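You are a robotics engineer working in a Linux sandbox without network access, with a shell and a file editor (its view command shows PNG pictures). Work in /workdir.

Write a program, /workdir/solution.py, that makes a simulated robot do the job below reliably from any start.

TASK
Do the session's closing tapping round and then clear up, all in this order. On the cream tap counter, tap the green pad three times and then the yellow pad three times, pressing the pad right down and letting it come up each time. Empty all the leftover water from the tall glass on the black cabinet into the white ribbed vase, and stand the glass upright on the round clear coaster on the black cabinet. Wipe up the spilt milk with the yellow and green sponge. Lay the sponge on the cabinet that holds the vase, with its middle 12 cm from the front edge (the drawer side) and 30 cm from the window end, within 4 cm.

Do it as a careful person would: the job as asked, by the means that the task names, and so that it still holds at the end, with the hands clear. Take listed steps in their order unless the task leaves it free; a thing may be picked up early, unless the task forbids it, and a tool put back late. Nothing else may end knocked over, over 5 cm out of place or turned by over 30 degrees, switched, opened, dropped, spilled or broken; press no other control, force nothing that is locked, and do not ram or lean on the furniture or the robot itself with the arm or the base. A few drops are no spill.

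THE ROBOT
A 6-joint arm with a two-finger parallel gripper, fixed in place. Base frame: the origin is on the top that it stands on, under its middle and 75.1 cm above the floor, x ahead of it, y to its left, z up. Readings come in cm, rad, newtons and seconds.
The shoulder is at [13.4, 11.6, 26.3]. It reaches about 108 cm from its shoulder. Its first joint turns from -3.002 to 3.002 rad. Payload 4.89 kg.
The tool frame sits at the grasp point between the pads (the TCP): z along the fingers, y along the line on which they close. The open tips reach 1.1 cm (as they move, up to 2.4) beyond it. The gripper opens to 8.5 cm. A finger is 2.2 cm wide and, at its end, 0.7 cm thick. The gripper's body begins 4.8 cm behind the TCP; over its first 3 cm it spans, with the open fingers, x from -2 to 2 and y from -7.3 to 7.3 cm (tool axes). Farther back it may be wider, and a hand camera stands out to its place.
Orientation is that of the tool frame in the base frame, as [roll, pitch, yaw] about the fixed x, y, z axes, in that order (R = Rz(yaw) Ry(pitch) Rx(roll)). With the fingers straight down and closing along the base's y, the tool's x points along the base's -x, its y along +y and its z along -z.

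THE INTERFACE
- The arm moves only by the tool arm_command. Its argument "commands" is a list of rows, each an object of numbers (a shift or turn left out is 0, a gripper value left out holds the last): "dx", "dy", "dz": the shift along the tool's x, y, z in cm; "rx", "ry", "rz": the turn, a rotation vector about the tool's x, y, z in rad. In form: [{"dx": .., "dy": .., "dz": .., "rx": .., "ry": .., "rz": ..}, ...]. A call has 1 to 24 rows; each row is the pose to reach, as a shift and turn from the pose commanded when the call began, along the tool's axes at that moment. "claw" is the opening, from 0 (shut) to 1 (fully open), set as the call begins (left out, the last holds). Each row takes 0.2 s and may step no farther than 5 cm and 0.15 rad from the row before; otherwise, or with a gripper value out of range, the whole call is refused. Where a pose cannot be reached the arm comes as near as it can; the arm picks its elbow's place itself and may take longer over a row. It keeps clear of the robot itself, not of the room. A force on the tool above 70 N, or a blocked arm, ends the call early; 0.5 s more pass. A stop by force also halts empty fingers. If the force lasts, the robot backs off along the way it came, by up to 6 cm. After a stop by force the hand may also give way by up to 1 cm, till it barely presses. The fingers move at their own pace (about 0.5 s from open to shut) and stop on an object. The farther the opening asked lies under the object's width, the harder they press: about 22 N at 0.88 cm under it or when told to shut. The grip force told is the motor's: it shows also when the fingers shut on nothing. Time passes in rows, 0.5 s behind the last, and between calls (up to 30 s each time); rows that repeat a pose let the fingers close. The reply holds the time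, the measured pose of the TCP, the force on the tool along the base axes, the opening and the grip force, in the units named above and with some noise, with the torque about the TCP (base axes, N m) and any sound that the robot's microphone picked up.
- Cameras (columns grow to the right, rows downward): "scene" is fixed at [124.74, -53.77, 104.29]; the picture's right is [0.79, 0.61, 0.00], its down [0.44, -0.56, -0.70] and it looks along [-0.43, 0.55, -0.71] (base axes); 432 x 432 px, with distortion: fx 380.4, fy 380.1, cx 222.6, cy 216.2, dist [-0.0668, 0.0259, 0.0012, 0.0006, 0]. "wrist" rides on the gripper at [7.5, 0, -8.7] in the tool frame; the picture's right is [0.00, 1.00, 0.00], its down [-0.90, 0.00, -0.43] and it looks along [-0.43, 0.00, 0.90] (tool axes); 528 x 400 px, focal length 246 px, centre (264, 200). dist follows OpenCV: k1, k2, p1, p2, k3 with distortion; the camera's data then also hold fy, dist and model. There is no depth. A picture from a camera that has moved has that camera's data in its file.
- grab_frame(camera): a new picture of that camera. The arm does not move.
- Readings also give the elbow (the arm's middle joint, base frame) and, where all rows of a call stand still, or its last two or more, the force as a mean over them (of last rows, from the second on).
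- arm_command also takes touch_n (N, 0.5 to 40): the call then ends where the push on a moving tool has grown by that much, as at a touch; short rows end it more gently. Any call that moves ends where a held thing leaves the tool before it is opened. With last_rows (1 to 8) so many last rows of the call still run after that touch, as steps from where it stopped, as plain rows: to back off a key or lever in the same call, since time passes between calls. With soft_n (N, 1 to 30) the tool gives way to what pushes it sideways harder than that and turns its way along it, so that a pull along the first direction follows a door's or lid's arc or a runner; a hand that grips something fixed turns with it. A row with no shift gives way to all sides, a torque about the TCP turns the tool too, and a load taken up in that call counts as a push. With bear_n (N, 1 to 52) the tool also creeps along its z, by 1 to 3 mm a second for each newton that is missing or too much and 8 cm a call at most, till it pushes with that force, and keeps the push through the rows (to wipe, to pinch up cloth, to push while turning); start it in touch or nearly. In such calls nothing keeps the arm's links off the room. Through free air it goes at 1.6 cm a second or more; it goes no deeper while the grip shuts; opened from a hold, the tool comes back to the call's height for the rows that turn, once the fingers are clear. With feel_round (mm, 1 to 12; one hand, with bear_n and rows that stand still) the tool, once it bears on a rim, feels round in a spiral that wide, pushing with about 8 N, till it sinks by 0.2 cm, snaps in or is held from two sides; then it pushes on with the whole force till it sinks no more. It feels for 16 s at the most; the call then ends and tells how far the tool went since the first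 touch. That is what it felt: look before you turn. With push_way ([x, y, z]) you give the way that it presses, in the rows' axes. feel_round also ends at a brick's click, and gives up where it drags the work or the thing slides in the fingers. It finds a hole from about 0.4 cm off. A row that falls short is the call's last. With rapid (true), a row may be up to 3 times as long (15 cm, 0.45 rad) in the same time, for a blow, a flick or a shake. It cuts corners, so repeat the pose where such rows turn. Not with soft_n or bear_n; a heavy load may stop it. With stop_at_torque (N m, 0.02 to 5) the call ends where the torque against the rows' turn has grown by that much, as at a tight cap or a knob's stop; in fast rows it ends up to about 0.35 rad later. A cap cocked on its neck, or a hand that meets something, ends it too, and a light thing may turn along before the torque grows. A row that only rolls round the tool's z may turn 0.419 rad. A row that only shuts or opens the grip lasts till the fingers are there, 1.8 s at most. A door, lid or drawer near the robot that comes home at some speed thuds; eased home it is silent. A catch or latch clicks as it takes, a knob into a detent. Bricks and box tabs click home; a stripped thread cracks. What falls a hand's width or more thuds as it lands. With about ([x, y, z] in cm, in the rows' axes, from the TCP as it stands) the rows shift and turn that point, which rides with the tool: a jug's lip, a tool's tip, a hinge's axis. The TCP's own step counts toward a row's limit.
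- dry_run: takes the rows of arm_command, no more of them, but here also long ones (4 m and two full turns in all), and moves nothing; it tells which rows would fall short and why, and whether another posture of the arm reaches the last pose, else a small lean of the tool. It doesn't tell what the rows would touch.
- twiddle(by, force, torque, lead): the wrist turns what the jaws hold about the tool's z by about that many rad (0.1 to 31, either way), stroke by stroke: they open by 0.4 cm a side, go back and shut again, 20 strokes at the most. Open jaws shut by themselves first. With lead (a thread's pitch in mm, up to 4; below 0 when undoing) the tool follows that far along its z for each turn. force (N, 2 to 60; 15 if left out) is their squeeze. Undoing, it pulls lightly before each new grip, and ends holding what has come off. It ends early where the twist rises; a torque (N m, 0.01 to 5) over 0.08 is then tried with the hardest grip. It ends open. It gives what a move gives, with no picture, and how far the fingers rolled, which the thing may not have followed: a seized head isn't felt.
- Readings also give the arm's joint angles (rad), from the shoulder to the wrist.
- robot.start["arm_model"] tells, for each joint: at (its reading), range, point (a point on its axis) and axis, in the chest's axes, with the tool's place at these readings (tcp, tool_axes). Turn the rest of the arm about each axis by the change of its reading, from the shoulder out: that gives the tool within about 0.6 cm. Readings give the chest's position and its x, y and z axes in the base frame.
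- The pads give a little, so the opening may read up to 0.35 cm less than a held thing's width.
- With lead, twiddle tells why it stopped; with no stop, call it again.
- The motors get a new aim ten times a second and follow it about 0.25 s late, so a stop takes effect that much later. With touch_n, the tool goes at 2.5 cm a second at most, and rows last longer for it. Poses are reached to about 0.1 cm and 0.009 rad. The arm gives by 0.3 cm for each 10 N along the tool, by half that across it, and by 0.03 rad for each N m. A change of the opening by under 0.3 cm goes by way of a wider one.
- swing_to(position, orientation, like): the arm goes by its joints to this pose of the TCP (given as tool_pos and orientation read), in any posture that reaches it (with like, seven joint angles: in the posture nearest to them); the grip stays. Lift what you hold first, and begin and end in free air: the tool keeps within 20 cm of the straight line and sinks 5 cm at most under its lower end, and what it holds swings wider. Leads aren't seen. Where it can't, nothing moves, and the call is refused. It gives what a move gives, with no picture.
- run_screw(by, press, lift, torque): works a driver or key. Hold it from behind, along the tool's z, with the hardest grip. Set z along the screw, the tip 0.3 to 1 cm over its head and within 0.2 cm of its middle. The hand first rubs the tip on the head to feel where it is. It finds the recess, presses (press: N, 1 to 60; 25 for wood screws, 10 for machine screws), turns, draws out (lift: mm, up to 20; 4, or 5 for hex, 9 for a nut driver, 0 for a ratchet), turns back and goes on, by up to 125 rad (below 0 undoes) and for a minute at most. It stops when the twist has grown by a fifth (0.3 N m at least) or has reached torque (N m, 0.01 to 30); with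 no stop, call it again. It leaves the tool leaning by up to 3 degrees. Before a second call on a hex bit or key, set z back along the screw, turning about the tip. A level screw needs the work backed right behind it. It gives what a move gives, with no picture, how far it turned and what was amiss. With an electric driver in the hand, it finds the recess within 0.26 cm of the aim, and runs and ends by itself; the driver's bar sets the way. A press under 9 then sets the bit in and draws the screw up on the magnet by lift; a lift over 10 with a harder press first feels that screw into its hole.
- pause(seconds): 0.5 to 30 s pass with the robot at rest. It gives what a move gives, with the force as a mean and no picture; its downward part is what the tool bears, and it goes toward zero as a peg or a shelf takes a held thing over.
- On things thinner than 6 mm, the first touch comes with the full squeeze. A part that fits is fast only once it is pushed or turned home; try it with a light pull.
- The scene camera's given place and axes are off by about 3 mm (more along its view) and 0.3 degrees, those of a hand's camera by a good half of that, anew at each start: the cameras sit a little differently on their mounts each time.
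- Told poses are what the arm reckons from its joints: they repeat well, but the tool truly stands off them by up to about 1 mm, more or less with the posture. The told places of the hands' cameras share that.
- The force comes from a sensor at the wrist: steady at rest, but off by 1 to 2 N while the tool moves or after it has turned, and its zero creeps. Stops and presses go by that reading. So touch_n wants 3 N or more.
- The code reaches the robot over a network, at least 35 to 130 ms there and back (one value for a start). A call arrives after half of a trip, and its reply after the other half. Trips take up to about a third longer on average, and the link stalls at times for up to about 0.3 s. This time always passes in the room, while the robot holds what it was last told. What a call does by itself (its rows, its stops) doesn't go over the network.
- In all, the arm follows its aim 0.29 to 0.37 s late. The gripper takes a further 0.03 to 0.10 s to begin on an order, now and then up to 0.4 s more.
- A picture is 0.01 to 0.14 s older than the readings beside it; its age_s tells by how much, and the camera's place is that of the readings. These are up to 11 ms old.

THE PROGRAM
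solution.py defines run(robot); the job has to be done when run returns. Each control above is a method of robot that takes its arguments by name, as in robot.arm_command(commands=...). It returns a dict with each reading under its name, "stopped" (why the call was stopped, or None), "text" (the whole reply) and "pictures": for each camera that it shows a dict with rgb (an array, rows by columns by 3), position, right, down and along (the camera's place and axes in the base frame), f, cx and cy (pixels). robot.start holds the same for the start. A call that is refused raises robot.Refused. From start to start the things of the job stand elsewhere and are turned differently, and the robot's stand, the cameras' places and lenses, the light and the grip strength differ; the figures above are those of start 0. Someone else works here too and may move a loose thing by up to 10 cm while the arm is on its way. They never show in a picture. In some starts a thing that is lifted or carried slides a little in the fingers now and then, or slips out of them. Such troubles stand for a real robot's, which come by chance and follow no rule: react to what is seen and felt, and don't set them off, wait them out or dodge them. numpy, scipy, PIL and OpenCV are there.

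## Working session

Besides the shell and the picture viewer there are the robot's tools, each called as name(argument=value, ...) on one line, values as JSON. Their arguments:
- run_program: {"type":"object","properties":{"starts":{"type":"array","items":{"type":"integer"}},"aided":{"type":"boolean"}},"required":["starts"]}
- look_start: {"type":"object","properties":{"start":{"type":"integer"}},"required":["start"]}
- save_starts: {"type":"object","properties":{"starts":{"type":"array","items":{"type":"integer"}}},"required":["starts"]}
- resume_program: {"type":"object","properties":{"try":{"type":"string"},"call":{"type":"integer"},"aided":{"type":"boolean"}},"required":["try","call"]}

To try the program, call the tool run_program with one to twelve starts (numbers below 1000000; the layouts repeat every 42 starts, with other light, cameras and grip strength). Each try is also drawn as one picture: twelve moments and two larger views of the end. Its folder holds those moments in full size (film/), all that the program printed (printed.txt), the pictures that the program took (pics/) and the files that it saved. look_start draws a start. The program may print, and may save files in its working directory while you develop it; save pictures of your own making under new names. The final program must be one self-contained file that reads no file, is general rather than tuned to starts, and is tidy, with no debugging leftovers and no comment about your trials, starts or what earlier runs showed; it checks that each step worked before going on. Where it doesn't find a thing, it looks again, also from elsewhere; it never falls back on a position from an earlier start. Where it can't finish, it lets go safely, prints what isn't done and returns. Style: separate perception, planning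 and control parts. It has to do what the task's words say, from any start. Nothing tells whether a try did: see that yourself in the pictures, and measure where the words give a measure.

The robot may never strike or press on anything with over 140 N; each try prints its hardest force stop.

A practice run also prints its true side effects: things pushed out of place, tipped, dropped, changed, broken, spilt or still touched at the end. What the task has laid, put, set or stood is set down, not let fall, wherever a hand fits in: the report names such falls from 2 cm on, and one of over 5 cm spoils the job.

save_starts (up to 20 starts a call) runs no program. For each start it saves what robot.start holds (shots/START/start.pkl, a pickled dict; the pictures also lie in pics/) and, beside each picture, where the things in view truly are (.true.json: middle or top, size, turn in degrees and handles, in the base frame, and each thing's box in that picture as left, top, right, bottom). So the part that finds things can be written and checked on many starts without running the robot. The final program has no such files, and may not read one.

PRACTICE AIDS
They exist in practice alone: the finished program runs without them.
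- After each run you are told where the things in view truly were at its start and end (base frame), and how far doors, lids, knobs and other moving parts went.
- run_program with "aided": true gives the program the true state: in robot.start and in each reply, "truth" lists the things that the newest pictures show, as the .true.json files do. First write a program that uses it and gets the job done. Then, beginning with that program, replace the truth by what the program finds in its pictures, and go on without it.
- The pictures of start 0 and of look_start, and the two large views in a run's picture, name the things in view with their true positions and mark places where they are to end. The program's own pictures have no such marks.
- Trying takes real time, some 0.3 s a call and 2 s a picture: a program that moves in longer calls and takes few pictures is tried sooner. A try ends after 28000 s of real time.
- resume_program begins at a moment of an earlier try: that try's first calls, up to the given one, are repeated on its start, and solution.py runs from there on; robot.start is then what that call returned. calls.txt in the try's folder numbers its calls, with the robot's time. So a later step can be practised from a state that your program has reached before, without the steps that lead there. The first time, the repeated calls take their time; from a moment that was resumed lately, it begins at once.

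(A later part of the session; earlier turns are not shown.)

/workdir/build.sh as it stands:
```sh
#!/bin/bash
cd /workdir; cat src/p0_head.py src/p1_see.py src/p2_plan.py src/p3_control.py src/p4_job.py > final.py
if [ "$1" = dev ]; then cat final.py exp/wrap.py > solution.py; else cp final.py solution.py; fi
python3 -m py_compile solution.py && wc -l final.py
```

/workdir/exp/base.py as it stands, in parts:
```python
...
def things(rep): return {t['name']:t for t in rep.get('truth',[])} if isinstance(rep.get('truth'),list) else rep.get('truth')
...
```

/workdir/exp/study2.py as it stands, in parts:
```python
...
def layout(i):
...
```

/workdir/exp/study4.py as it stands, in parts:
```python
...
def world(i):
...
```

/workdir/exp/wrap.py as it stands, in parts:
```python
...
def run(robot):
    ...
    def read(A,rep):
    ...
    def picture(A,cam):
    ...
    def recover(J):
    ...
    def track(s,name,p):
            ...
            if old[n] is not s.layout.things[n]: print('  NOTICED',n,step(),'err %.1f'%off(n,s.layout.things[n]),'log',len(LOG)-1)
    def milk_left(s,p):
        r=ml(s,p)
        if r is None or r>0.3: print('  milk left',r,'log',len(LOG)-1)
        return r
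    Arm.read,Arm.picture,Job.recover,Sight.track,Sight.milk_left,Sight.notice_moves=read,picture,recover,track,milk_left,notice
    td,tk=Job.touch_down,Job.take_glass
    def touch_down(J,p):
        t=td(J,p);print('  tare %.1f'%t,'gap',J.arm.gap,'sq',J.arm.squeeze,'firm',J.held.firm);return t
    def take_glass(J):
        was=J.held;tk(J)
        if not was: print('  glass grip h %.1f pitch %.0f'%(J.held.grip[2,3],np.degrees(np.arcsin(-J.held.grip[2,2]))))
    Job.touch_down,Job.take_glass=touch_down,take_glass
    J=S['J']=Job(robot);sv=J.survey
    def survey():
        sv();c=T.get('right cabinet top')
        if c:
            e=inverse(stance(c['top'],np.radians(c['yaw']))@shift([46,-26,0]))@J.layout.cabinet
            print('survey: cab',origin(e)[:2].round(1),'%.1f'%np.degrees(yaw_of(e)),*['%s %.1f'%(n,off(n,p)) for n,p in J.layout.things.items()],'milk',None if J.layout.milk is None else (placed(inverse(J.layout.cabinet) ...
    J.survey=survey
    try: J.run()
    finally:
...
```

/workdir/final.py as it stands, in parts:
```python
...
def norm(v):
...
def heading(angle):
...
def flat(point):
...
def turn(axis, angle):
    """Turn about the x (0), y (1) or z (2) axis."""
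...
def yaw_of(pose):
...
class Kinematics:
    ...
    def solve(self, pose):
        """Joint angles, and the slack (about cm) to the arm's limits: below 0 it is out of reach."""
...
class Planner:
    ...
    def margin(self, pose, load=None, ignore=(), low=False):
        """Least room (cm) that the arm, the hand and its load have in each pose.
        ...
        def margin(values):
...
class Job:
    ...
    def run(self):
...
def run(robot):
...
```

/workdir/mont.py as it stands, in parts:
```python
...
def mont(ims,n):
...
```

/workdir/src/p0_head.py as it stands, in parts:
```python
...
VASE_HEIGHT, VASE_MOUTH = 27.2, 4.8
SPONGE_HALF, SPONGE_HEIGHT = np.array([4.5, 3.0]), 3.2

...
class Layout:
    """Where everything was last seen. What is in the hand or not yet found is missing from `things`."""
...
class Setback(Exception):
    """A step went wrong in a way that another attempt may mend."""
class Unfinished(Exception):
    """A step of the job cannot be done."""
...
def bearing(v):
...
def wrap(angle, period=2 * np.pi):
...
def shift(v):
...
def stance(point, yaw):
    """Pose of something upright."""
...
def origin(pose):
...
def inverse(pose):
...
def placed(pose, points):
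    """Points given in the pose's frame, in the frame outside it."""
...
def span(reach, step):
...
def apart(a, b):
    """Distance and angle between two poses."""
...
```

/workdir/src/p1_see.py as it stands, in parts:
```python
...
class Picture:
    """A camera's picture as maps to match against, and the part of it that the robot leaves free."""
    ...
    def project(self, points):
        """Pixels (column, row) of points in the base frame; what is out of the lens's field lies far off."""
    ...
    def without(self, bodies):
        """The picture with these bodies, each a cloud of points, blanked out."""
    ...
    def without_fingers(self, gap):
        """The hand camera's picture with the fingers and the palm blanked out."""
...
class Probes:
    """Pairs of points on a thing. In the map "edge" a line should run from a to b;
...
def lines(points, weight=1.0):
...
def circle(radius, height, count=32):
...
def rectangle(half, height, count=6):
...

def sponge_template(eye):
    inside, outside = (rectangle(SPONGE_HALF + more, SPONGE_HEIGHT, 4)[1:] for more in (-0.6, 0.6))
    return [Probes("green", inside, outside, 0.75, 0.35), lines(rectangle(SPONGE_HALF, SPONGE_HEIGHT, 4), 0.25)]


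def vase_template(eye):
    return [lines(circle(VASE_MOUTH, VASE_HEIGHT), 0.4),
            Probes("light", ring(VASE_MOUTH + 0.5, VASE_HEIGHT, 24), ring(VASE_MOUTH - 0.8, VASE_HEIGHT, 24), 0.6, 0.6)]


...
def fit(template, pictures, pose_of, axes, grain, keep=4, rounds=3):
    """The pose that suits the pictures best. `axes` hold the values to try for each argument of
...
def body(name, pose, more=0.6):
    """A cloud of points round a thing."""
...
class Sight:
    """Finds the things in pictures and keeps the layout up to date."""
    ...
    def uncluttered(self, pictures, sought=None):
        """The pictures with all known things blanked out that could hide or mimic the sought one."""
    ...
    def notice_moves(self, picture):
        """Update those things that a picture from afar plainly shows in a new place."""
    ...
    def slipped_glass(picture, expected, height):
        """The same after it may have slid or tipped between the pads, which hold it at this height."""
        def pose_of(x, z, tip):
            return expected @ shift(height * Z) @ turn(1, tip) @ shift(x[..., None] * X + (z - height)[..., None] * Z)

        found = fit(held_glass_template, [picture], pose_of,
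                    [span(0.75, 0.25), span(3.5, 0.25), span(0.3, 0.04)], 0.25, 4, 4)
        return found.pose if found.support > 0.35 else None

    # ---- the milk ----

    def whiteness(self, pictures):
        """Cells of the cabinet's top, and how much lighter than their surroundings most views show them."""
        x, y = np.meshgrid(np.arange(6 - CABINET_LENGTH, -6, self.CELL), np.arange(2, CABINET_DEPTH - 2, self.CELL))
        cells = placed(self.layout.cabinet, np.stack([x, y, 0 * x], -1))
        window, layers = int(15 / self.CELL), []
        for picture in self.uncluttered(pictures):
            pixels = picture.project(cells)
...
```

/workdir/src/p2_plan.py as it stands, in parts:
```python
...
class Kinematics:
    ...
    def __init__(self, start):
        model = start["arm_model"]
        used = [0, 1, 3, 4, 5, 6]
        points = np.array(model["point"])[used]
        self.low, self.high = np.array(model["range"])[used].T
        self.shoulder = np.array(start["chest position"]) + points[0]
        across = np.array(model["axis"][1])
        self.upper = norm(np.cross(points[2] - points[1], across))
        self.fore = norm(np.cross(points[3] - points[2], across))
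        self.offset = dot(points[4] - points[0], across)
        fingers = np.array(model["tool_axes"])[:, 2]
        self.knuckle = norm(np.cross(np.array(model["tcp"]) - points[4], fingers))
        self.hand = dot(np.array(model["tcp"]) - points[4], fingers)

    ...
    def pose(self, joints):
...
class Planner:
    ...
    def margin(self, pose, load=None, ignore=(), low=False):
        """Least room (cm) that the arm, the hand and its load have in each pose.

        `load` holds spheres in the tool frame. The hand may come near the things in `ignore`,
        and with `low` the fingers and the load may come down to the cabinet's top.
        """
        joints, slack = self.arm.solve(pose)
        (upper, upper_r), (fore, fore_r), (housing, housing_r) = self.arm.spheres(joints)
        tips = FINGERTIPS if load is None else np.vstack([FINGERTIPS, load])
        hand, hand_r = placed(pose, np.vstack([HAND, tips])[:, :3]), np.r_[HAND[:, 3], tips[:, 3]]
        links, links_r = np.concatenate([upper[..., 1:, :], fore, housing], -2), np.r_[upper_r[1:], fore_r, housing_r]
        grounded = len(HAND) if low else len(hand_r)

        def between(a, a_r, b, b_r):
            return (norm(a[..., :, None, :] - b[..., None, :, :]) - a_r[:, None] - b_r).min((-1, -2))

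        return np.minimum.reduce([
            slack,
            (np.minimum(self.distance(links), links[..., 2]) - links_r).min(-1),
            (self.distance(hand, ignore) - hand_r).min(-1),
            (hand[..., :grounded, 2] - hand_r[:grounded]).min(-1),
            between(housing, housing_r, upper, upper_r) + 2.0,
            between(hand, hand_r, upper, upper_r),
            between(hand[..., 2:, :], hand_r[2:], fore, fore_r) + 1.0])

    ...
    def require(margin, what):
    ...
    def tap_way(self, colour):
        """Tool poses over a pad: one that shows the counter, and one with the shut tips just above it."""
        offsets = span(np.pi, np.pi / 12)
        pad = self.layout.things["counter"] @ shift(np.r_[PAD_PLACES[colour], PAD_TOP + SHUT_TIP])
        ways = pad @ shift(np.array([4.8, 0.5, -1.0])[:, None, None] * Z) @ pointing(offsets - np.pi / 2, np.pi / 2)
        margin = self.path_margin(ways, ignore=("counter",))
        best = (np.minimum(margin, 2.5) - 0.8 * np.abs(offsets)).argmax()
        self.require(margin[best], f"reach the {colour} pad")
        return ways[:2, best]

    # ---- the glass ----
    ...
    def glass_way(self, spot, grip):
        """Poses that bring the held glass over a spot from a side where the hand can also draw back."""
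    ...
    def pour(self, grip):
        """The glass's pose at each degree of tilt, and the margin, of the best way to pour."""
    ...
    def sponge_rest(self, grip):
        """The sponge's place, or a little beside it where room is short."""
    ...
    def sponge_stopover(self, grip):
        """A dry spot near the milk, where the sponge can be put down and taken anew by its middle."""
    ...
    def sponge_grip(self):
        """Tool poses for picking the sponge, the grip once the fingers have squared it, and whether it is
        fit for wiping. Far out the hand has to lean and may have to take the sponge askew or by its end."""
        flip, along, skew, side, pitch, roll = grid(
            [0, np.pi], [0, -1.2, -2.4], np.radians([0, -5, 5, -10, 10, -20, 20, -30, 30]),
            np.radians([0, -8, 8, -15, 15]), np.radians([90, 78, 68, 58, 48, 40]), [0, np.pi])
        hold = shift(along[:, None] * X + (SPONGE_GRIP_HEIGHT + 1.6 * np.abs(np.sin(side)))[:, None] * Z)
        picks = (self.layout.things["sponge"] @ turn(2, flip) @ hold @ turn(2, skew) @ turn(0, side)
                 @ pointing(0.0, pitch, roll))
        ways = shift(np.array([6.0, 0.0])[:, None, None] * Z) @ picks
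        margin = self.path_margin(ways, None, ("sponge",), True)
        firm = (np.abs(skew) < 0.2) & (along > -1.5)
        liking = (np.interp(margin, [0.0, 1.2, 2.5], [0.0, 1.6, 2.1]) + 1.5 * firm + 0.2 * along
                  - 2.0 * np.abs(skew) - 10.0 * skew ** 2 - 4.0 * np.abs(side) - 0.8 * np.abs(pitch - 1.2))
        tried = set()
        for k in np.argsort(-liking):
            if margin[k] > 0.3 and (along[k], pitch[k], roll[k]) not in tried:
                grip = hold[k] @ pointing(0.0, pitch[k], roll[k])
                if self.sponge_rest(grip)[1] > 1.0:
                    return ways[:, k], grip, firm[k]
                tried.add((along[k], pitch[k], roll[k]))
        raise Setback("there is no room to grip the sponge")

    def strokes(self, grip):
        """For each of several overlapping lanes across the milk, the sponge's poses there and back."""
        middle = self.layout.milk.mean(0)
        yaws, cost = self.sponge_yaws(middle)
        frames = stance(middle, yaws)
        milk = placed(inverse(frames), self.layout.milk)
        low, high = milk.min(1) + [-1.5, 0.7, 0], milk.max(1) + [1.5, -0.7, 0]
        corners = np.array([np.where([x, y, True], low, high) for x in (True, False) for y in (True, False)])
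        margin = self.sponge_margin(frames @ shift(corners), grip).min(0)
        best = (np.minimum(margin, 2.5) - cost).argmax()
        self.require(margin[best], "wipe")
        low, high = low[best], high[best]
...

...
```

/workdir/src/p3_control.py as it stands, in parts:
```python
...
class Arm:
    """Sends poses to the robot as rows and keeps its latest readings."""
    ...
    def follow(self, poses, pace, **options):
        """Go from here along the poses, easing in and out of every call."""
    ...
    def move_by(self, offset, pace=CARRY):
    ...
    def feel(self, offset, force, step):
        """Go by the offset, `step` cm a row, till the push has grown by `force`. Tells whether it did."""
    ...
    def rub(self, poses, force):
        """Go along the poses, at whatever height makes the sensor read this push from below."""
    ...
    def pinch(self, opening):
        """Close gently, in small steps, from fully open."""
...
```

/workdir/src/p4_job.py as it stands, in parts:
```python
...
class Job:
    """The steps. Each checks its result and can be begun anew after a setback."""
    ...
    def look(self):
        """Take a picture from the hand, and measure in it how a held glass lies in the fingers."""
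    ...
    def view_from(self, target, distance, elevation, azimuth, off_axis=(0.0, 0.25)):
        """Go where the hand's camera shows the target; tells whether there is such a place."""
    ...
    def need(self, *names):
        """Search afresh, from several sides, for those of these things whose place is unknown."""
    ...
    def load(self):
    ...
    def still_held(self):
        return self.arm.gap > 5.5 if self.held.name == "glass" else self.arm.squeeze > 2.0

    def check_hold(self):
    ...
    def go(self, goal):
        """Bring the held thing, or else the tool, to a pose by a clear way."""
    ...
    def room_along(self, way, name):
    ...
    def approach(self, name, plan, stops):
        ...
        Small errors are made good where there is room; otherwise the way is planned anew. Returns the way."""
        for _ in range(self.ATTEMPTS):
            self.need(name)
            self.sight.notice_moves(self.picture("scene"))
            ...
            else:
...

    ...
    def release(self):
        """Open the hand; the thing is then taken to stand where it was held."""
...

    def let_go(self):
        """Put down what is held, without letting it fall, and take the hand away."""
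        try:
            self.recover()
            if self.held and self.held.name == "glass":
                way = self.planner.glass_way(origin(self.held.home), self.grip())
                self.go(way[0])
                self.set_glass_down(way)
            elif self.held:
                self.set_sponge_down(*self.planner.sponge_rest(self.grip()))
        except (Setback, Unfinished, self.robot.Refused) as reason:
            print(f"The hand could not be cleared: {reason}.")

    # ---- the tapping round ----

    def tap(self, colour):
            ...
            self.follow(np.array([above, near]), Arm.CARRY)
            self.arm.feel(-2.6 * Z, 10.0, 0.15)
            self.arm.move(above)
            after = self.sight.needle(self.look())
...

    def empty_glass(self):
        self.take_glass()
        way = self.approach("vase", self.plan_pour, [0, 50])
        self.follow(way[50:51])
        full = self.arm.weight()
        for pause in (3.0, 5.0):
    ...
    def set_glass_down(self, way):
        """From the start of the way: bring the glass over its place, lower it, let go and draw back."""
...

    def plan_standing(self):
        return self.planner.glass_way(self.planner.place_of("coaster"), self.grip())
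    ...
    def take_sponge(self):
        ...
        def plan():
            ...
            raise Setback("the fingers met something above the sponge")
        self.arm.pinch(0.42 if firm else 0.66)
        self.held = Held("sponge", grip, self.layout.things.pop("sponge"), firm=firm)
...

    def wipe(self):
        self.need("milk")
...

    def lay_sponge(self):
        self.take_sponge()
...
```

```bash
cd /workdir && python3 - <<'EOF'
def sub(path,a,b):
    s=open(path).read();assert s.count(a)==1,(path,a,s.count(a));open(path,'w').write(s.replace(a,b))
def block(path,a,b,new):
    s=open(path).read();i=s.index(a);j=s.index(b,i) if b else len(s);open(path,'w').write(s[:i]+new+s[j:])
H='src/p0_head.py';S='src/p1_see.py';P='src/p2_plan.py';C='src/p3_control.py';J='src/p4_job.py'
sub(H,'np.array([4.5, 3.0]), 3.2','np.array([4.7, 3.1]), 3.1')
block(S,'def sponge_template','def vase_template','''def sponge_template(eye):
    borders = [Probes("green", *(rectangle(SPONGE_HALF + side * width, SPONGE_HEIGHT, 4)[1:] for side in (-1, 1)),
                      weight, 0.35) for width, weight in ((0.6, 0.5), (0.2, 0.25))]
    return borders + [lines(rectangle(SPONGE_HALF, SPONGE_HEIGHT, 4), 0.25)]


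''')
block(S,'''        found = fit(held_glass_template, [picture], pose_of,
''','    # ---- the milk ----','''        slides = [span(0.75, 0.25), np.arange(-3.5, 1.1, 0.25)]
        slid, tipped = (fit(held_glass_template, [picture], pose_of, axes, 0.25, 4, 4)
                        for axes in (slides, slides + [span(0.3, 0.04)]))
        found = tipped if tipped.support > slid.support + 0.1 else slid
        return found.pose if found.support > 0.35 else None

    # ---- the sponge ----

    def sponge_clings(self, picture, lift):
        """Whether the sponge has come up with the open hand, which has risen from it by `lift`."""
        lying = self.layout.things["sponge"]
        found = fit(sponge_template, [picture], lambda x, y, z, yaw: lying @ stance(np.stack([x, y, z], -1), yaw),
                    [span(3.0, 1.0), span(3.0, 1.0), np.linspace(0, lift, 5), span(0.45, 0.15)], 1.0)
        return found.support > 0.35 and found.pose[2, 3] > lift / 2

''')
sub(S,'def pose_of(x, z, tip):','def pose_of(x, z, tip=0.0):')
block(S,'    def milk_left',None,'''    def milk_left(self, pictures):
        """Cells at or beside the spill that still look milky, or None where it isn't all in view."""
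        cells, white = self.whiteness(pictures)
        near = KDTree(self.layout.milk).query(cells)[0] < 2.0
        if white[near].count() < 0.95 * near.sum():
            return None
        clean = np.median(white[ndimage.binary_dilation(near, iterations=6)].compressed())
        return cells[near & (white.filled(0) > clean + 0.35)]
''')
# planning
sub(P,'''        return np.minimum.reduce([
            slack,
''','''        inboard = placed(inverse(self.layout.cabinet), origin(pose)[..., None, :])[..., 0, 1]
        return np.minimum.reduce([
            slack if load is None else np.minimum(slack, inboard / 2 - 1),
''')
sub(P,'''        `load` holds spheres in the tool frame. The hand may come near the things in `ignore`,
        and with `low` the fingers and the load may come down to the cabinet's top.
''','''        `load` holds spheres in the tool frame; it is kept over the cabinet in case it should slip. The hand
        may come near the things in `ignore`, and with `low` the fingers and the load may come down to the top.
''')
sub(P,'firm = (np.abs(skew) < 0.2) & (along > -1.5)','firm = (np.abs(skew) < 0.2) & (side == 0) & (along > -1.5)')
sub(P,'+ 1.5 * firm +','+ 0.5 * firm +')
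sub(P,'low, high = milk.min(1) + [-1.5, 0.7, 0], milk.max(1) + [1.5, -0.7, 0]','low, high = milk.min(1) - 1.5 * X, milk.max(1) + 1.5 * X')
# job
sub(J,'self.arm.squeeze > 2.0','self.arm.squeeze > 1.2')
block(J,'''        for _ in range(self.ATTEMPTS):
            self.need(name)''','''            else:
                return way''','''        for attempt in range(self.ATTEMPTS):
            self.need(name)
            self.sight.notice_moves(self.picture("scene"))
            way, grip = plan(), self.grip()
            room = min(self.room_along(way, name), 1.0) - 0.4
            self.go(way[0])
            for before, stop in itertools.pairwise([0] + stops):
                if stop:
                    self.follow(way[before:stop + 1])
                last = self.layout.things[name]
                seen = self.sight.track(name, self.look())
                changes = np.array([apart(last, self.layout.things[name]), apart(grip, self.grip())])
                if not seen or (changes > (1.5, 0.15)).any():
                    break
                mended = self.layout.things[name] @ inverse(last) @ way
                if self.room_along(mended, name) > room:
                    way = mended
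                elif changes[:, 0].sum() > 0.3 * attempt:
                    break
''')
block(J,'''    def let_go(self):''','''    # ---- the tapping round ----''','''    def let_go(self):
        """Put down what is held, without letting it fall, and take the hand away."""
        try:
            self.recover()
            if self.held and self.held.name == "glass":
                self.put_glass_back()
            elif self.held:
                self.set_sponge_down(*self.planner.sponge_rest(self.grip()))
        except (Setback, Unfinished, self.robot.Refused) as reason:
            print(f"The hand could not be cleared: {reason}.")

''')
sub(J,'''            self.arm.feel(-2.6 * Z, 10.0, 0.15)
''','''            if self.arm.feel(-2.6 * Z, 10.0, 0.15):
                self.arm.move_by(-0.3 * Z)
''')
sub(J,'''    def empty_glass(self):
        self.take_glass()
''','''    def empty_glass(self):
        if self.held and self.planner.pour(self.grip())[1] < 0:
            self.put_glass_back()
        self.take_glass()
''')
sub(J,'''    def plan_standing(self):''','''    def put_glass_back(self):
        way = self.planner.glass_way(origin(self.held.home), self.grip())
        self.go(way[0])
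        self.set_glass_down(way)

    def plan_standing(self):''')
sub(J,'self.arm.pinch(0.42 if firm else 0.66)','self.arm.pinch(0.42 if firm else 0.6)')
block(J,'    def wipe(self):','    def lay_sponge','''    def take_sponge_firmly(self):
        """Where the sponge can only be taken awkwardly, first bring it to a handier spot."""
        for _ in range(self.ATTEMPTS):
            self.take_sponge()
            if self.held.firm:
                return
            self.set_sponge_down(*self.planner.sponge_stopover(self.grip()))
        raise Unfinished("the sponge could not be gripped squarely")

    def wipe(self):
        self.need("milk")
        self.take_sponge_firmly()
        self.sight.notice_moves(self.picture("scene"))
        lanes = self.planner.strokes(self.grip())
        tare = self.touch_down(lanes[0, 0])
        for lane in lanes:
            self.arm.rub(lane @ self.grip(), 5.0 - tare)
            self.check_hold()
        self.arm.move_by(5 * Z)
        left = self.look_for_milk()
        if len(left) > 1:
            self.layout.milk = left
            raise Setback("some milk is left")

    def look_for_milk(self):
        """What is left of the spill, as seen past the sponge from one side or from several."""
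        pictures = []
        for distance, elevation, beside in ((34, 1.3, 0.6), (34, 1.3, -0.6), (40, 1.0, 0.6)):
            if self.view_from(self.layout.milk.mean(0), distance, elevation, 1.4, (beside, 0.25)):
                pictures.append(self.look())
                left = self.sight.milk_left(pictures)
                if left is not None:
                    return left
        raise Setback("the wiped place could not be seen")

    def set_sponge_down(self, pose, margin):
        """Lay it down and rise from it. Where it clings to a finger, strip it off sideways."""
        self.planner.require(margin, "lay the sponge down")
        self.touch_down(pose)
        self.release()
        down, lift = self.arm.pose, 4.5
        for aside in (0.0, 2.0, -2.0, 3.0, -3.0):
            beside = down @ shift(aside * Y)
            self.arm.follow(np.array([down, beside, shift(lift * Z) @ beside]), Arm.CAREFUL)
            if not self.sight.sponge_clings(self.look(), lift):
                return
        raise Setback("the sponge clings to a finger")

''')
sub('exp/wrap.py',"if r is None or r>0.3: print('  milk left',r,'log',len(LOG)-1)","if r is None or len(r): print('  milk left',r if r is None else len(r),'log',len(LOG)-1)")
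sub('exp/wrap.py',"    J=S['J']=Job(robot)","""    sc=Sight.sponge_clings
    def clings(s,p,l):
        r=sc(s,p,l)
        if r or T['sponge']['centre'][2]>2: print('  CLINGS',r,T['sponge']['centre'],'log',len(LOG)-1)
        return r
    Sight.sponge_clings=clings
    J=S['J']=Job(robot)""")
EOF
cat > exp/t_milk.py <<'EOF'
from dev import *
import pickle,glob,sys
for f in sum([sorted(glob.glob(p+'/log.pkl')) for p in sys.argv[1:]],[]):
    LOG=pickle.load(open(f,'rb'));o=f[5:16]
    for i,l in enumerate(LOG):
        if l['name']=='wrist' and l['tag'] in('wipe','lay_sponge/seek') and 'layout' in l:
            p=Picture(l['cam']).without_fingers(l['gap']);lay=Layout(**l['layout'])
            if l['held']: p=p.without([body('sponge',l['pose']@inverse(l['held']['grip']),1.0)])
            s=Sight(lay);r=s.milk_left([p]);cells,w=s.whiteness([p]);near=KDTree(lay.milk).query(cells)[0]<2
            o+=' | %d %s cover %.2f top %.2f'%(i,None if r is None else len(r),w[near].count()/near.sum(),(w[near].max() or 0)-np.ma.median(w[ndimage.binary_dilation(near,iterations=6)]))
    print(o)
EOF
./py exp/t_milk.py 'runs/032*' 'runs/019*' 'runs/014*'
cat > exp/t_cling.py <<'EOF'
from dev import *
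import json,glob
for f in sorted(glob.glob('runs/035_start17/pics/*wrist.png')):
    d=json.load(open(f[:-3]+'json'));d['rgb']=cv2.imread(f)[...,::-1]
    if 'position' not in d: print(d.keys());break
    p=Picture(d).without_fingers(8.5);yaw=bearing(p.axes[0])+np.pi/2
    lying=stance([104,-0.3,0],yaw);lift=7
    found=fit(sponge_template,[p],lambda x,y,z,yaw:lying@stance(np.stack([x,y,z],-1),yaw),[span(3.0,1.0),span(3.0,1.0),np.linspace(0,lift,5),span(0.45,0.15)],1.0)
    print(f[-14:],origin(found.pose).round(1),round(found.support,2))
EOF
./py exp/t_cling.py
```

```text
032_start1/ | 42 0 cover 1.00 top 0.22 | 44 0 cover 1.00 top 0.10
032_start17 | 42 0 cover 1.00 top 0.31 | 44 0 cover 1.00 top 0.20 | 46 None cover 0.93 top 0.08 | 47 None cover 0.70 top 0.12
032_start20 | 42 None cover 0.76 top 0.22 | 43 None cover 0.74 top 0.25 | 44 None cover 0.82 top 0.16 | 46 0 cover 1.00 top 0.11
032_start29 | 42 0 cover 1.00 top 0.28 | 44 0 cover 1.00 top 0.12
032_start35 | 42 None cover 0.95 top 0.25 | 44 0 cover 1.00 top 0.12
032_start37
032_start52
032_start57 | 44 None cover 0.91 top 0.26 | 46 0 cover 1.00 top 0.10
032_start60
032_start61 | 48 0 cover 0.99 top 0.27 | 50 0 cover 1.00 top 0.09
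032_start65 | 42 None cover 0.77 top 0.26 | 44 0 cover 1.00 top 0.10
032_start82
019_start56 | 42 None cover 0.77 top 0.97 | 44 7 cover 1.00 top 0.76
019_start57 | 42 0 cover 0.97 top 0.35 | 44 0 cover 1.00 top 0.10
019_start59 | 42 0 cover 1.00 top 0.29 | 44 None cover 0.90 top 0.08
019_start60 | 46 None cover 0.93 top 0.31 | 48 0 cover 1.00 top 0.10
019_start61
019_start62 | 42 0 cover 1.00 top 0.28 | 44 0 cover 1.00 top 0.11
019_start67 | 42 None cover 0.77 top 0.29 | 44 0 cover 1.00 top 0.11
019_start71 | 46 0 cover 1.00 top 0.35 | 48 0 cover 1.00 top 0.21 | 50 0 cover 1.00 top 0.11
019_start82
014_start10 | 44 0 cover 1.00 top 0.25 | 46 0 cover 1.00 top 0.09
014_start11 | 45 0 cover 1.00 top 0.24 | 47 0 cover 1.00 top 0.10
014_start13 | 42 None cover 0.70 top 0.12 | 43 None cover 0.69 top 0.12 | 44 None cover 0.75 top 0.12 | 46 0 cover 1.00 top 0.10
014_start19
014_start25
014_start34 | 42 4 cover 1.00 top 0.90 | 44 5 cover 1.00 top 0.77
014_start40
014_start41 | 42 0 cover 0.98 top 0.22 | 44 0 cover 0.99 top 0.16 | 46 0 cover 1.00 top 0.12
/163_wrist.png [104.6  -1.3   0.7] 0.52
/165_wrist.png [104.    0.3   0.2] 0.66
/167_wrist.png [104.    0.6   6.8] 0.64
/169_wrist.png [104.1   0.7   6.6] 0.66
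/172_wrist.png [104.4   0.4   0.4] 0.69
/174_wrist.png [104.7  -1.4   0.4] 0.71
/177_wrist.png [104.    0.7   6.8] 0.64
/180_wrist.png [103.6   2.2   0.2] 0.63
/184_wrist.png [103.8   1.8   0.4] 0.81
```

```bash
cd /workdir && ./py exp/study4.py
```

```text
 0 h 9.5 p 18 pour 1.6 way 85 lip [-1.7 -1.9 31.4] firm | sponge along 0.0 pitch 68 cam top skew 5 side 0 m 2.1
 1 h 9.5 p 18 pour 1.5 way 85 lip [-1.7 -1.8 31.4] LIGHT | sponge along -1.2 pitch 58 cam top skew 0 side -15 m 2.4
 2 h 9.5 p 24 pour 1.5 way 85 lip [-1.7 -1.9 31.4] firm | sponge along -1.2 pitch 48 cam top skew 0 side 0 m 2.4
 3 h 9.5 p 18 pour 1.5 way 85 lip [-1.7 -1.8 31.4] firm | sponge along 0.0 pitch 58 cam under skew 5 side 0 m 1.2
 4 h 9.5 p 24 pour 1.2 way 85 lip [-0.9 -1.7 31.4] firm | sponge along 0.0 pitch 68 cam under skew 0 side 0 m 3.7
 5 h 9.5 p 18 pour 1.6 way 85 lip [-1.7 -1.9 31.4] firm | sponge along 0.0 pitch 58 cam under skew 5 side 0 m 1.2
 6 h 9.5 p 18 pour 1.6 way 85 lip [-1.7 -1.8 31.4] firm | sponge along 0.0 pitch 68 cam top skew 0 side 0 m 3.2
 7 h 9.5 p 18 pour 1.6 way 85 lip [-1.7 -1.9 31.4] firm | sponge along -1.2 pitch 48 cam top skew 0 side 0 m 2.4
 8 h 9.5 p 18 pour 1.5 way 85 lip [-1.7 -1.8 31.4] firm | sponge along 0.0 pitch 48 cam under skew 5 side 0 m 1.3
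 9 h 9.5 p 18 pour 1.2 way 100 lip [-1.3 -1.8 31.4] firm | sponge along 0.0 pitch 58 cam under skew 0 side 0 m 3.7
10 h 9.5 p 18 pour 0.7 way 100 lip [-1.3 -1.8 30.4] LIGHT | sponge along -1.2 pitch 48 cam under skew -10 side -15 m 2.4
11 h 9.5 p 24 pour 0.8 way 100 lip [ 0.3 -1.6 31.4] firm | sponge along 0.0 pitch 48 cam top skew 0 side 0 m 2.1
12 h 9.5 p 18 pour 1.5 way 85 lip [-1.7 -1.8 31.4] firm | sponge along 0.0 pitch 48 cam top skew 0 side 0 m 2.7
13 h 9.5 p 18 pour 1.3 way 100 lip [-1.3 -1.8 31.4] firm | sponge along 0.0 pitch 58 cam under skew 0 side 0 m 2.1
14 h 9.5 p 18 pour 1.6 way 85 lip [-1.7 -1.9 31.4] LIGHT | sponge along 0.0 pitch 68 cam under skew 0 side 8 m 1.1
15 h 9.5 p 24 pour 1.5 way 85 lip [-1.7 -1.9 31.4] LIGHT | sponge along 0.0 pitch 90 cam top skew 0 side -8 m 2.6
16 h 9.5 p 18 pour 1.6 way 85 lip [-1.7 -1.9 31.4] firm | sponge along 0.0 pitch 48 cam top skew 0 side 0 m 2.6
17 h 9.5 p 18 pour 1.6 way 85 lip [-1.7 -1.9 31.4] LIGHT | sponge along 0.0 pitch 68 cam under skew 0 side -15 m 3.0
18 h 9.5 p 18 pour 1.6 way 85 lip [-1.7 -1.9 31.4] LIGHT | sponge along 0.0 pitch 78 cam under skew 0 side 15 m 0.8
19 h 9.5 p 24 pour 0.8 way 100 lip [-0.9 -1.3 31.4] LIGHT | sponge along -2.4 pitch 48 cam under skew -20 side -15 m 2.4
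20 h 9.5 p 24 pour 1.6 way 85 lip [-1.7 -1.9 31.4] LIGHT | sponge along 0.0 pitch 68 cam top skew -5 side 15 m 2.7
21 h 9.5 p 18 pour 1.6 way 85 lip [-1.7 -1.9 31.4] firm | sponge along 0.0 pitch 68 cam under skew 0 side 0 m 3.4
22 h 9.5 p 18 pour 1.6 way 85 lip [-1.7 -1.8 31.4] LIGHT | sponge along 0.0 pitch 90 cam under skew 0 side -8 m 2.1
23 h 9.5 p 24 pour 1.6 way 85 lip [-1.7 -1.9 31.4] firm | sponge along 0.0 pitch 68 cam top skew 0 side 0 m 1.0
24 h 9.5 p 24 pour 1.5 way 85 lip [-1.7 -1.9 31.4] firm | sponge along 0.0 pitch 68 cam top skew 0 side 0 m 3.3
25 h 9.5 p 24 pour 0.8 way 100 lip [-0.9 -1.3 31.4] firm | sponge along 0.0 pitch 68 cam under skew 0 side 0 m 2.4
26 h 9.5 p 18 pour 1.5 way 85 lip [-1.7 -1.8 31.4] firm | sponge along 0.0 pitch 68 cam top skew 0 side 0 m 3.6
27 h 9.5 p 18 pour 1.6 way 85 lip [-1.7 -1.9 31.4] firm | sponge along 0.0 pitch 78 cam top skew 0 side 0 m 2.1
28 h 9.5 p 24 pour 1.5 way 85 lip [-1.7 -1.9 31.4] firm | sponge along 0.0 pitch 68 cam under skew 0 side 0 m 3.5
29 h 9.5 p 18 pour 1.6 way 85 lip [-1.7 -1.9 31.4] firm | sponge along -1.2 pitch 40 cam top skew 0 side 0 m 1.4
30 h 9.5 p 18 pour 1.6 way 85 lip [-1.7 -1.9 31.4] firm | sponge along 0.0 pitch 68 cam top skew 0 side 0 m 3.6
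31 h 9.5 p 18 pour 1.6 way 85 lip [-1.7 -1.8 31.4] firm | sponge along 0.0 pitch 78 cam top skew 0 side 0 m 2.9
32 h 9.5 p 18 pour 1.6 way 85 lip [-1.7 -1.9 31.4] firm | sponge along 0.0 pitch 58 cam top skew -10 side 0 m 3.4
33 h 9.5 p 18 pour 1.6 way 85 lip [-1.7 -1.9 31.4] firm | sponge along 0.0 pitch 68 cam under skew 0 side 0 m 3.6
34 h 9.5 p 24 pour 1.2 way 100 lip [-1.3 -1.8 31.4] LIGHT | sponge along 0.0 pitch 68 cam top skew 5 side -15 m 2.0
35 h 9.5 p 24 pour 0.8 way 100 lip [ 0.3 -1.6 31.4] LIGHT | sponge along 0.0 pitch 78 cam top skew 5 side -8 m 1.6
36 h 9.5 p 18 pour 1.6 way 85 lip [-1.7 -1.9 31.4] firm | sponge along 0.0 pitch 58 cam under skew 0 side 0 m 1.7
37 h 9.5 p 18 pour 0.8 way 100 lip [ 0.3 -1.6 31.4] firm | sponge along 0.0 pitch 68 cam under skew 0 side 0 m 2.8
38 h 9.5 p 24 pour 1.2 way 85 lip [-0.9 -1.7 31.4] firm | sponge along 0.0 pitch 68 cam under skew -10 side 0 m 3.3
39 h 9.5 p 18 pour 1.6 way 85 lip [-1.7 -1.9 31.4] firm | sponge along 0.0 pitch 68 cam top skew 0 side 0 m 3.2
40 h 9.5 p 18 pour 1.3 way 100 lip [-1.3 -1.8 31.4] LIGHT | sponge along -2.4 pitch 48 cam under skew -20 side -15 m 1.9
41 h 9.5 p 18 pour 1.6 way 85 lip [-2.5 -0.1 31.4] firm | sponge along 0.0 pitch 78 cam top skew 0 side 0 m 1.6
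```

```bash
cd /workdir && sed -i 's/clean + 0.35)\]/clean + 0.45)]/' src/p1_see.py && cat > exp/t_milk2.py <<'EOF'
from dev import *
import pickle,mont
ims=[]
for f,ii in (('032_start20',(42,43,44)),('014_start13',(42,43)),('032_start65',(42,))):
    LOG=pickle.load(open(f'runs/{f}/log.pkl','rb'));ps=[]
    for i in ii:
        l=LOG[i];p=Picture(l['cam']).without_fingers(l['gap']).without([body('sponge',l['pose']@inverse(l['held']['grip']),1.0)]);lay=Layout(**l['layout'])
        ps.append(p);cells,w=Sight(lay).whiteness(ps);near=KDTree(lay.milk).query(cells)[0]<2;print(f,i,w[near].count()/near.sum())
        p=Sight(lay).uncluttered([p])[0]
        im=l['cam']['rgb'][...,::-1].copy();im[p.free==0]=im[p.free==0]//2+[0,0,80]
        for u in p.project(cells[near]).astype(int): cv2.circle(im,tuple(map(int,u)),0,(0,255,255))
        ims.append(im)
cv2.imwrite('tmp/a.png',mont.mont(ims,3))
EOF
./py exp/t_milk2.py
```

```text
032_start20 42 0.7620528771384136
032_start20 43 1.0
032_start20 44 1.0
014_start13 42 0.696923076923077
014_start13 43 1.0
032_start65 42 0.7671691792294807
```

View /workdir/tmp/a.png

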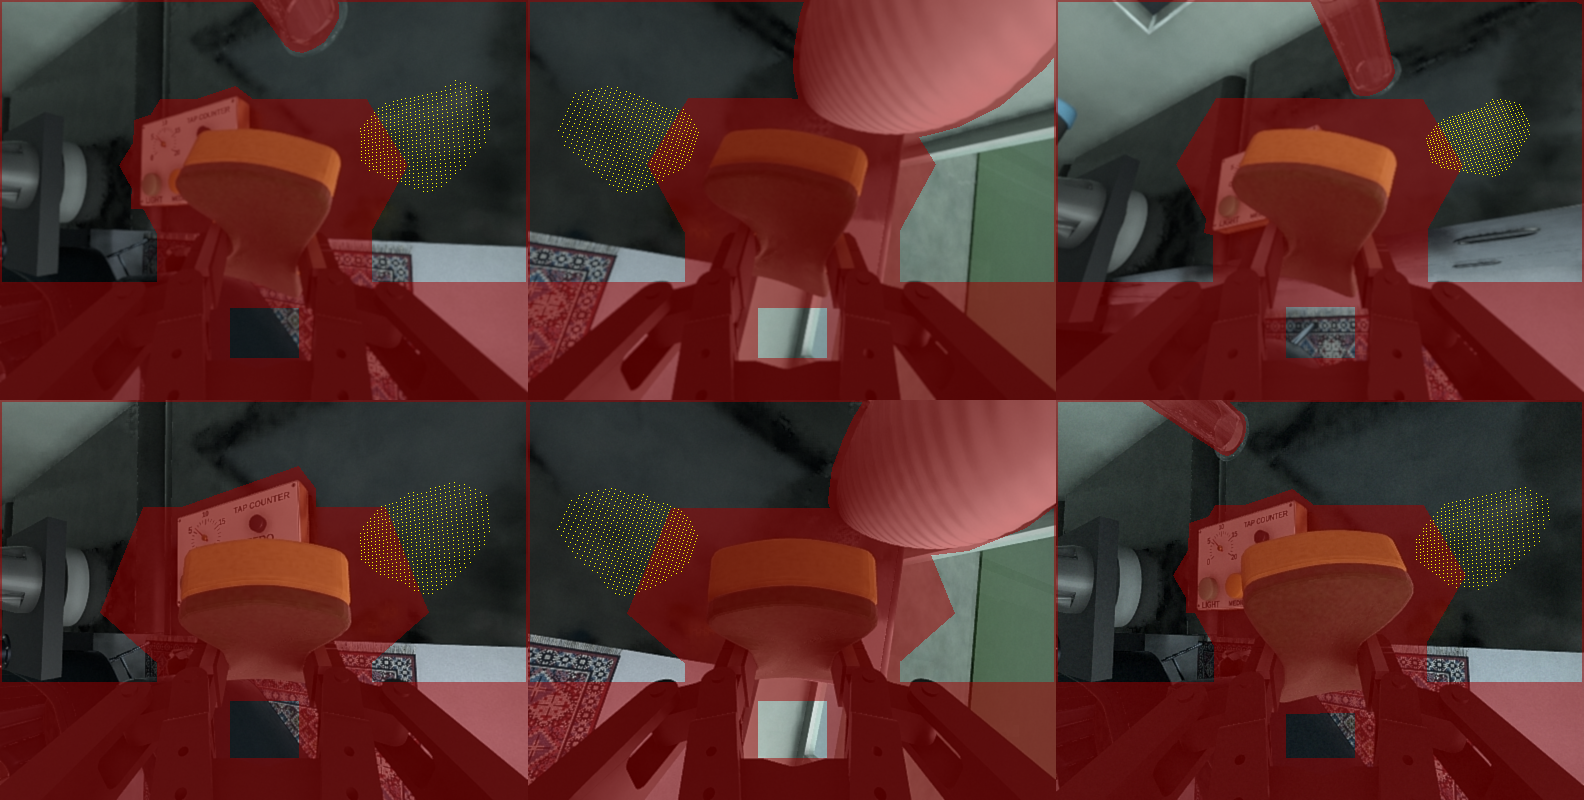

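```bash
cd /workdir && cat > exp/fake.py <<'EOF'
"""dry run of the Job with a kinematic arm and noisy truth"""
from dev import *
import dev,sys,io,contextlib,traceback
from multiprocessing import Pool
from exp.study4 import world
class Refused(Exception): pass
def one(a):
    i,seed,move=a
    rng=np.random.default_rng(1000*seed+i);true,TP=world(i);out=[];st=truth.start(i)
    class R:
        start=st;Refused=Refused
    J=Job(R);A=J.arm;S=J.sight;lay=J.layout;W=dict(m=9,t=0,held=None,wiped=0)
    def noisy(p,s,y=0): return shift(np.r_[rng.normal(0,s,2),0])@p@turn(2,rng.normal(0,y))
    if move:
        n=['sponge','glass','coaster'][seed%3]
        for _ in range(200):
            old=true.things.pop(n);p=shift(heading(rng.uniform(0,7))*rng.uniform(4,10))@old@turn(2,rng.uniform(-.4,.4)*(n=='sponge'));l=placed(inverse(true.cabinet),origin(p))
            d=min(TP.distance(origin(p)+h*Z) if 0 else TP.distance((origin(p)+h*Z)[None])[0] for h in (2,8,15))
            if d>9.5 and l[1]>7 and l[1]<46.5 and -84<l[0]<-12 and KDTree(true.milk).query(origin(p))[0]>7: true.things[n]=p;out.append('moved %s to %s'%(n,l[:2].round(0)));break
            true.things[n]=old
    def send(poses,**o):
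        steps=np.concatenate([A.pose[None],poses]);d,a=apart(steps[:-1],steps[1:])
        if d.max()>5 or a.max()>0.15 or len(poses)>24: raise Refused('row %.1f %.2f'%(d.max(),a.max()))
        A.stopped=None;W['t']+=0.2*len(poses)+0.6
        if 'touch_n' in o:
            if J.held: z=(poses@inverse(J.held.grip))[:,2,3]-(0.5 if J.held.name=='glass' else 0)
            elif A.gap<1: z=poses[:,2,3]-6.7
            else: z=np.ones(len(poses))
            if z.min()<0: poses=poses[:np.argmax(z<0)+1];A.stopped='touch';A.clicks+=1
        sl=TP.arm.solve(poses)[1].min()
        if sl<-0.3: out.append('REACH %.1f'%sl)
        ign=('sponge','glass','counter','coaster') if poses[:,2,3].min()<14 else ()
        m=TP.margin(poses,J.load(),ign,True).min()
        if m<W['m']: W['m']=m;W['at']=[f.name for f in traceback.extract_stack()][-7:-2]
        A.pose=poses[-1];return not A.stopped
    def claw(o):
        A.gap=8.5*o;A.squeeze=0
        if o<0.7:
            for n,g in (('glass',6.7),('sponge',3.7)):
                if n in true.things and norm(flat(origin(A.pose)-origin(true.things[n])))<3.5 and A.pose[2,3]<13: A.gap,A.squeeze=g,8;W['held']=(n,inverse(A.pose)@true.things.pop(n));break
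        elif W['held']:
            n,r=W['held'];p=A.pose@r;true.things[n]=stance(flat(origin(p)),yaw_of(p));W['held']=None
    A.send=send;A.claw=claw;A.pinch=claw;A.rest=lambda s:None;A.picture=lambda c:None;wt=iter([4,1]*99);A.weight=lambda:next(wt)
    J.picture=lambda c:None;J.look=lambda:None;dev.Picture=lambda d:None
    def find(n,p): 
        if n in true.things: lay.things[n]=noisy(true.things[n],0.8 if n=='vase' else 0.35,0.02*(n in('sponge','counter')))
    def track(n,p): lay.things[n]=noisy(true.things[n],0.2,0.012*(n in('sponge','counter')));return True
    def cab(p): lay.cabinet=true.cabinet@shift([rng.normal(-.2,.4),rng.normal(.2,.35),0])
    def milk(p): lay.milk=true.milk
    def left(p):
        W['wiped']+=1;return None if len(p)<2 else []
    S.find,S.track,S.find_cabinet,S.measure_cabinet,S.find_milk,S.milk_left=find,track,cab,cab,milk,left
    S.notice_moves=lambda p:None;S.needle=lambda p:None;S.gripped_glass=lambda p,e:e;S.sponge_clings=lambda p,l:False
    rec=J.recover
    def recover(): out.append('SETBACK %r'%(sys.exc_info()[1],));rec()
    J.recover=recover;ts=J.take_sponge;N=[0]
    def take():
        N[0]+=not J.held;ts()
    J.take_sponge=take
    b=io.StringIO()
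    try:
        with contextlib.redirect_stdout(b): J.run()
    except Exception: out.append(traceback.format_exc())
    ok='is done' in b.getvalue()
    return ok,W['m'],'%2d/%d %s t %.0f picks %d minmargin %.1f %s %s'%(i,seed,'ok' if ok else b.getvalue().strip()[:60],W['t'],N[0],W['m'],W.get('at') if W['m']<0 else '',' '.join(out))
if __name__=='__main__':
    seeds=range(int(sys.argv[1]),int(sys.argv[2]));move=int(sys.argv[3]);L=[int(x) for x in sys.argv[4:]] or range(42)
    with Pool(4) as p: R=p.map(one,[(i,s,move) for s in seeds for i in L],1)
    for ok,m,t in R:
        if not ok or m<-0.2 or 'SETBACK' in t or 'REACH' in t or len(R)<50: print(t)
    print(sum(r[0] for r in R),'of',len(R))
EOF
nproc; time ./py exp/fake.py 0 1 0
```

```text
2
 0/0 ok t 200 picks 1 minmargin 1.4  
 1/0 ok t 230 picks 2 minmargin 0.1  
 2/0 ok t 207 picks 1 minmargin 1.0  
 3/0 ok t 203 picks 1 minmargin 0.1  
 4/0 ok t 189 picks 1 minmargin 1.2  
 5/0 ok t 193 picks 1 minmargin 1.0  
 6/0 ok t 197 picks 1 minmargin 0.7  
 7/0 ok t 193 picks 1 minmargin 1.1  
 8/0 ok t 195 picks 1 minmargin 0.1  
 9/0 ok t 196 picks 1 minmargin 0.5  
10/0 ok t 214 picks 2 minmargin 0.7  
11/0 ok t 205 picks 1 minmargin 1.0  
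12/0 ok t 197 picks 1 minmargin 0.6  
13/0 ok t 190 picks 1 minmargin 0.1  
14/0 ok t 223 picks 2 minmargin 1.1  
15/0 ok t 218 picks 2 minmargin 0.7  
16/0 ok t 194 picks 1 minmargin 0.0  
17/0 ok t 217 picks 2 minmargin 1.4  
18/0 ok t 234 picks 2 minmargin 0.1  
19/0 ok t 218 picks 2 minmargin 0.8  
20/0 ok t 228 picks 2 minmargin 0.3  
21/0 ok t 194 picks 1 minmargin 1.4  
22/0 ok t 233 picks 2 minmargin 0.6  
23/0 ok t 194 picks 1 minmargin 1.1  
24/0 ok t 195 picks 1 minmargin -0.2 ['survey', 'tour', 'view_from', 'go', 'travel'] 
25/0 ok t 190 picks 1 minmargin 0.6  
26/0 ok t 186 picks 1 minmargin 1.4  
27/0 ok t 192 picks 1 minmargin 0.1  
28/0 ok t 190 picks 1 minmargin 1.4  
29/0 ok t 216 picks 1 minmargin 0.3  
30/0 ok t 188 picks 1 minmargin 1.4  
31/0 ok t 202 picks 1 minmargin 0.1  
32/0 ok t 194 picks 1 minmargin 1.0  
33/0 ok t 193 picks 1 minmargin 0.7  
34/0 ok t 241 picks 2 minmargin 0.8  
35/0 ok t 218 picks 2 minmargin 0.3  
36/0 ok t 210 picks 1 minmargin 0.7  
37/0 ok t 192 picks 1 minmargin 1.0  
38/0 ok t 196 picks 1 minmargin 1.0  
39/0 ok t 211 picks 1 minmargin 1.2  
40/0 ok t 205 picks 2 minmargin 0.6  
41/0 ok t 196 picks 1 minmargin 1.4  
42 of 42
real	3m44.160s
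user	7m9.167s
sys	0m5.466s
```

```bash
cd /workdir; ls; cat build.sh; wc -l src/*.py; ls runs | tail -20
```

```text
__pycache__
build.sh
dev.py
exp
final.py
geo.py
logs.py
mont.py
pics
py
runs
shots
showlog.py
solution.py
src
start0
summ.py
tmp
truth.py
#!/bin/bash
cd /workdir; cat src/p0_head.py src/p1_see.py src/p2_plan.py src/p3_control.py src/p4_job.py > final.py
if [ "$1" = dev ]; then cat final.py exp/wrap.py > solution.py; else cp final.py solution.py; fi
python3 -m py_compile solution.py && wc -l final.py
  180 src/p0_head.py
  381 src/p1_see.py
  442 src/p2_plan.py
   88 src/p3_control.py
  453 src/p4_job.py
 1544 total
030_start4
030_start7
031_start57
032_start1
032_start17
032_start20
032_start29
032_start35
032_start37
032_start52
032_start57
032_start60
032_start61
032_start65
032_start82
033_start29
034_start29
035_start17
036_start29
037_start29
```

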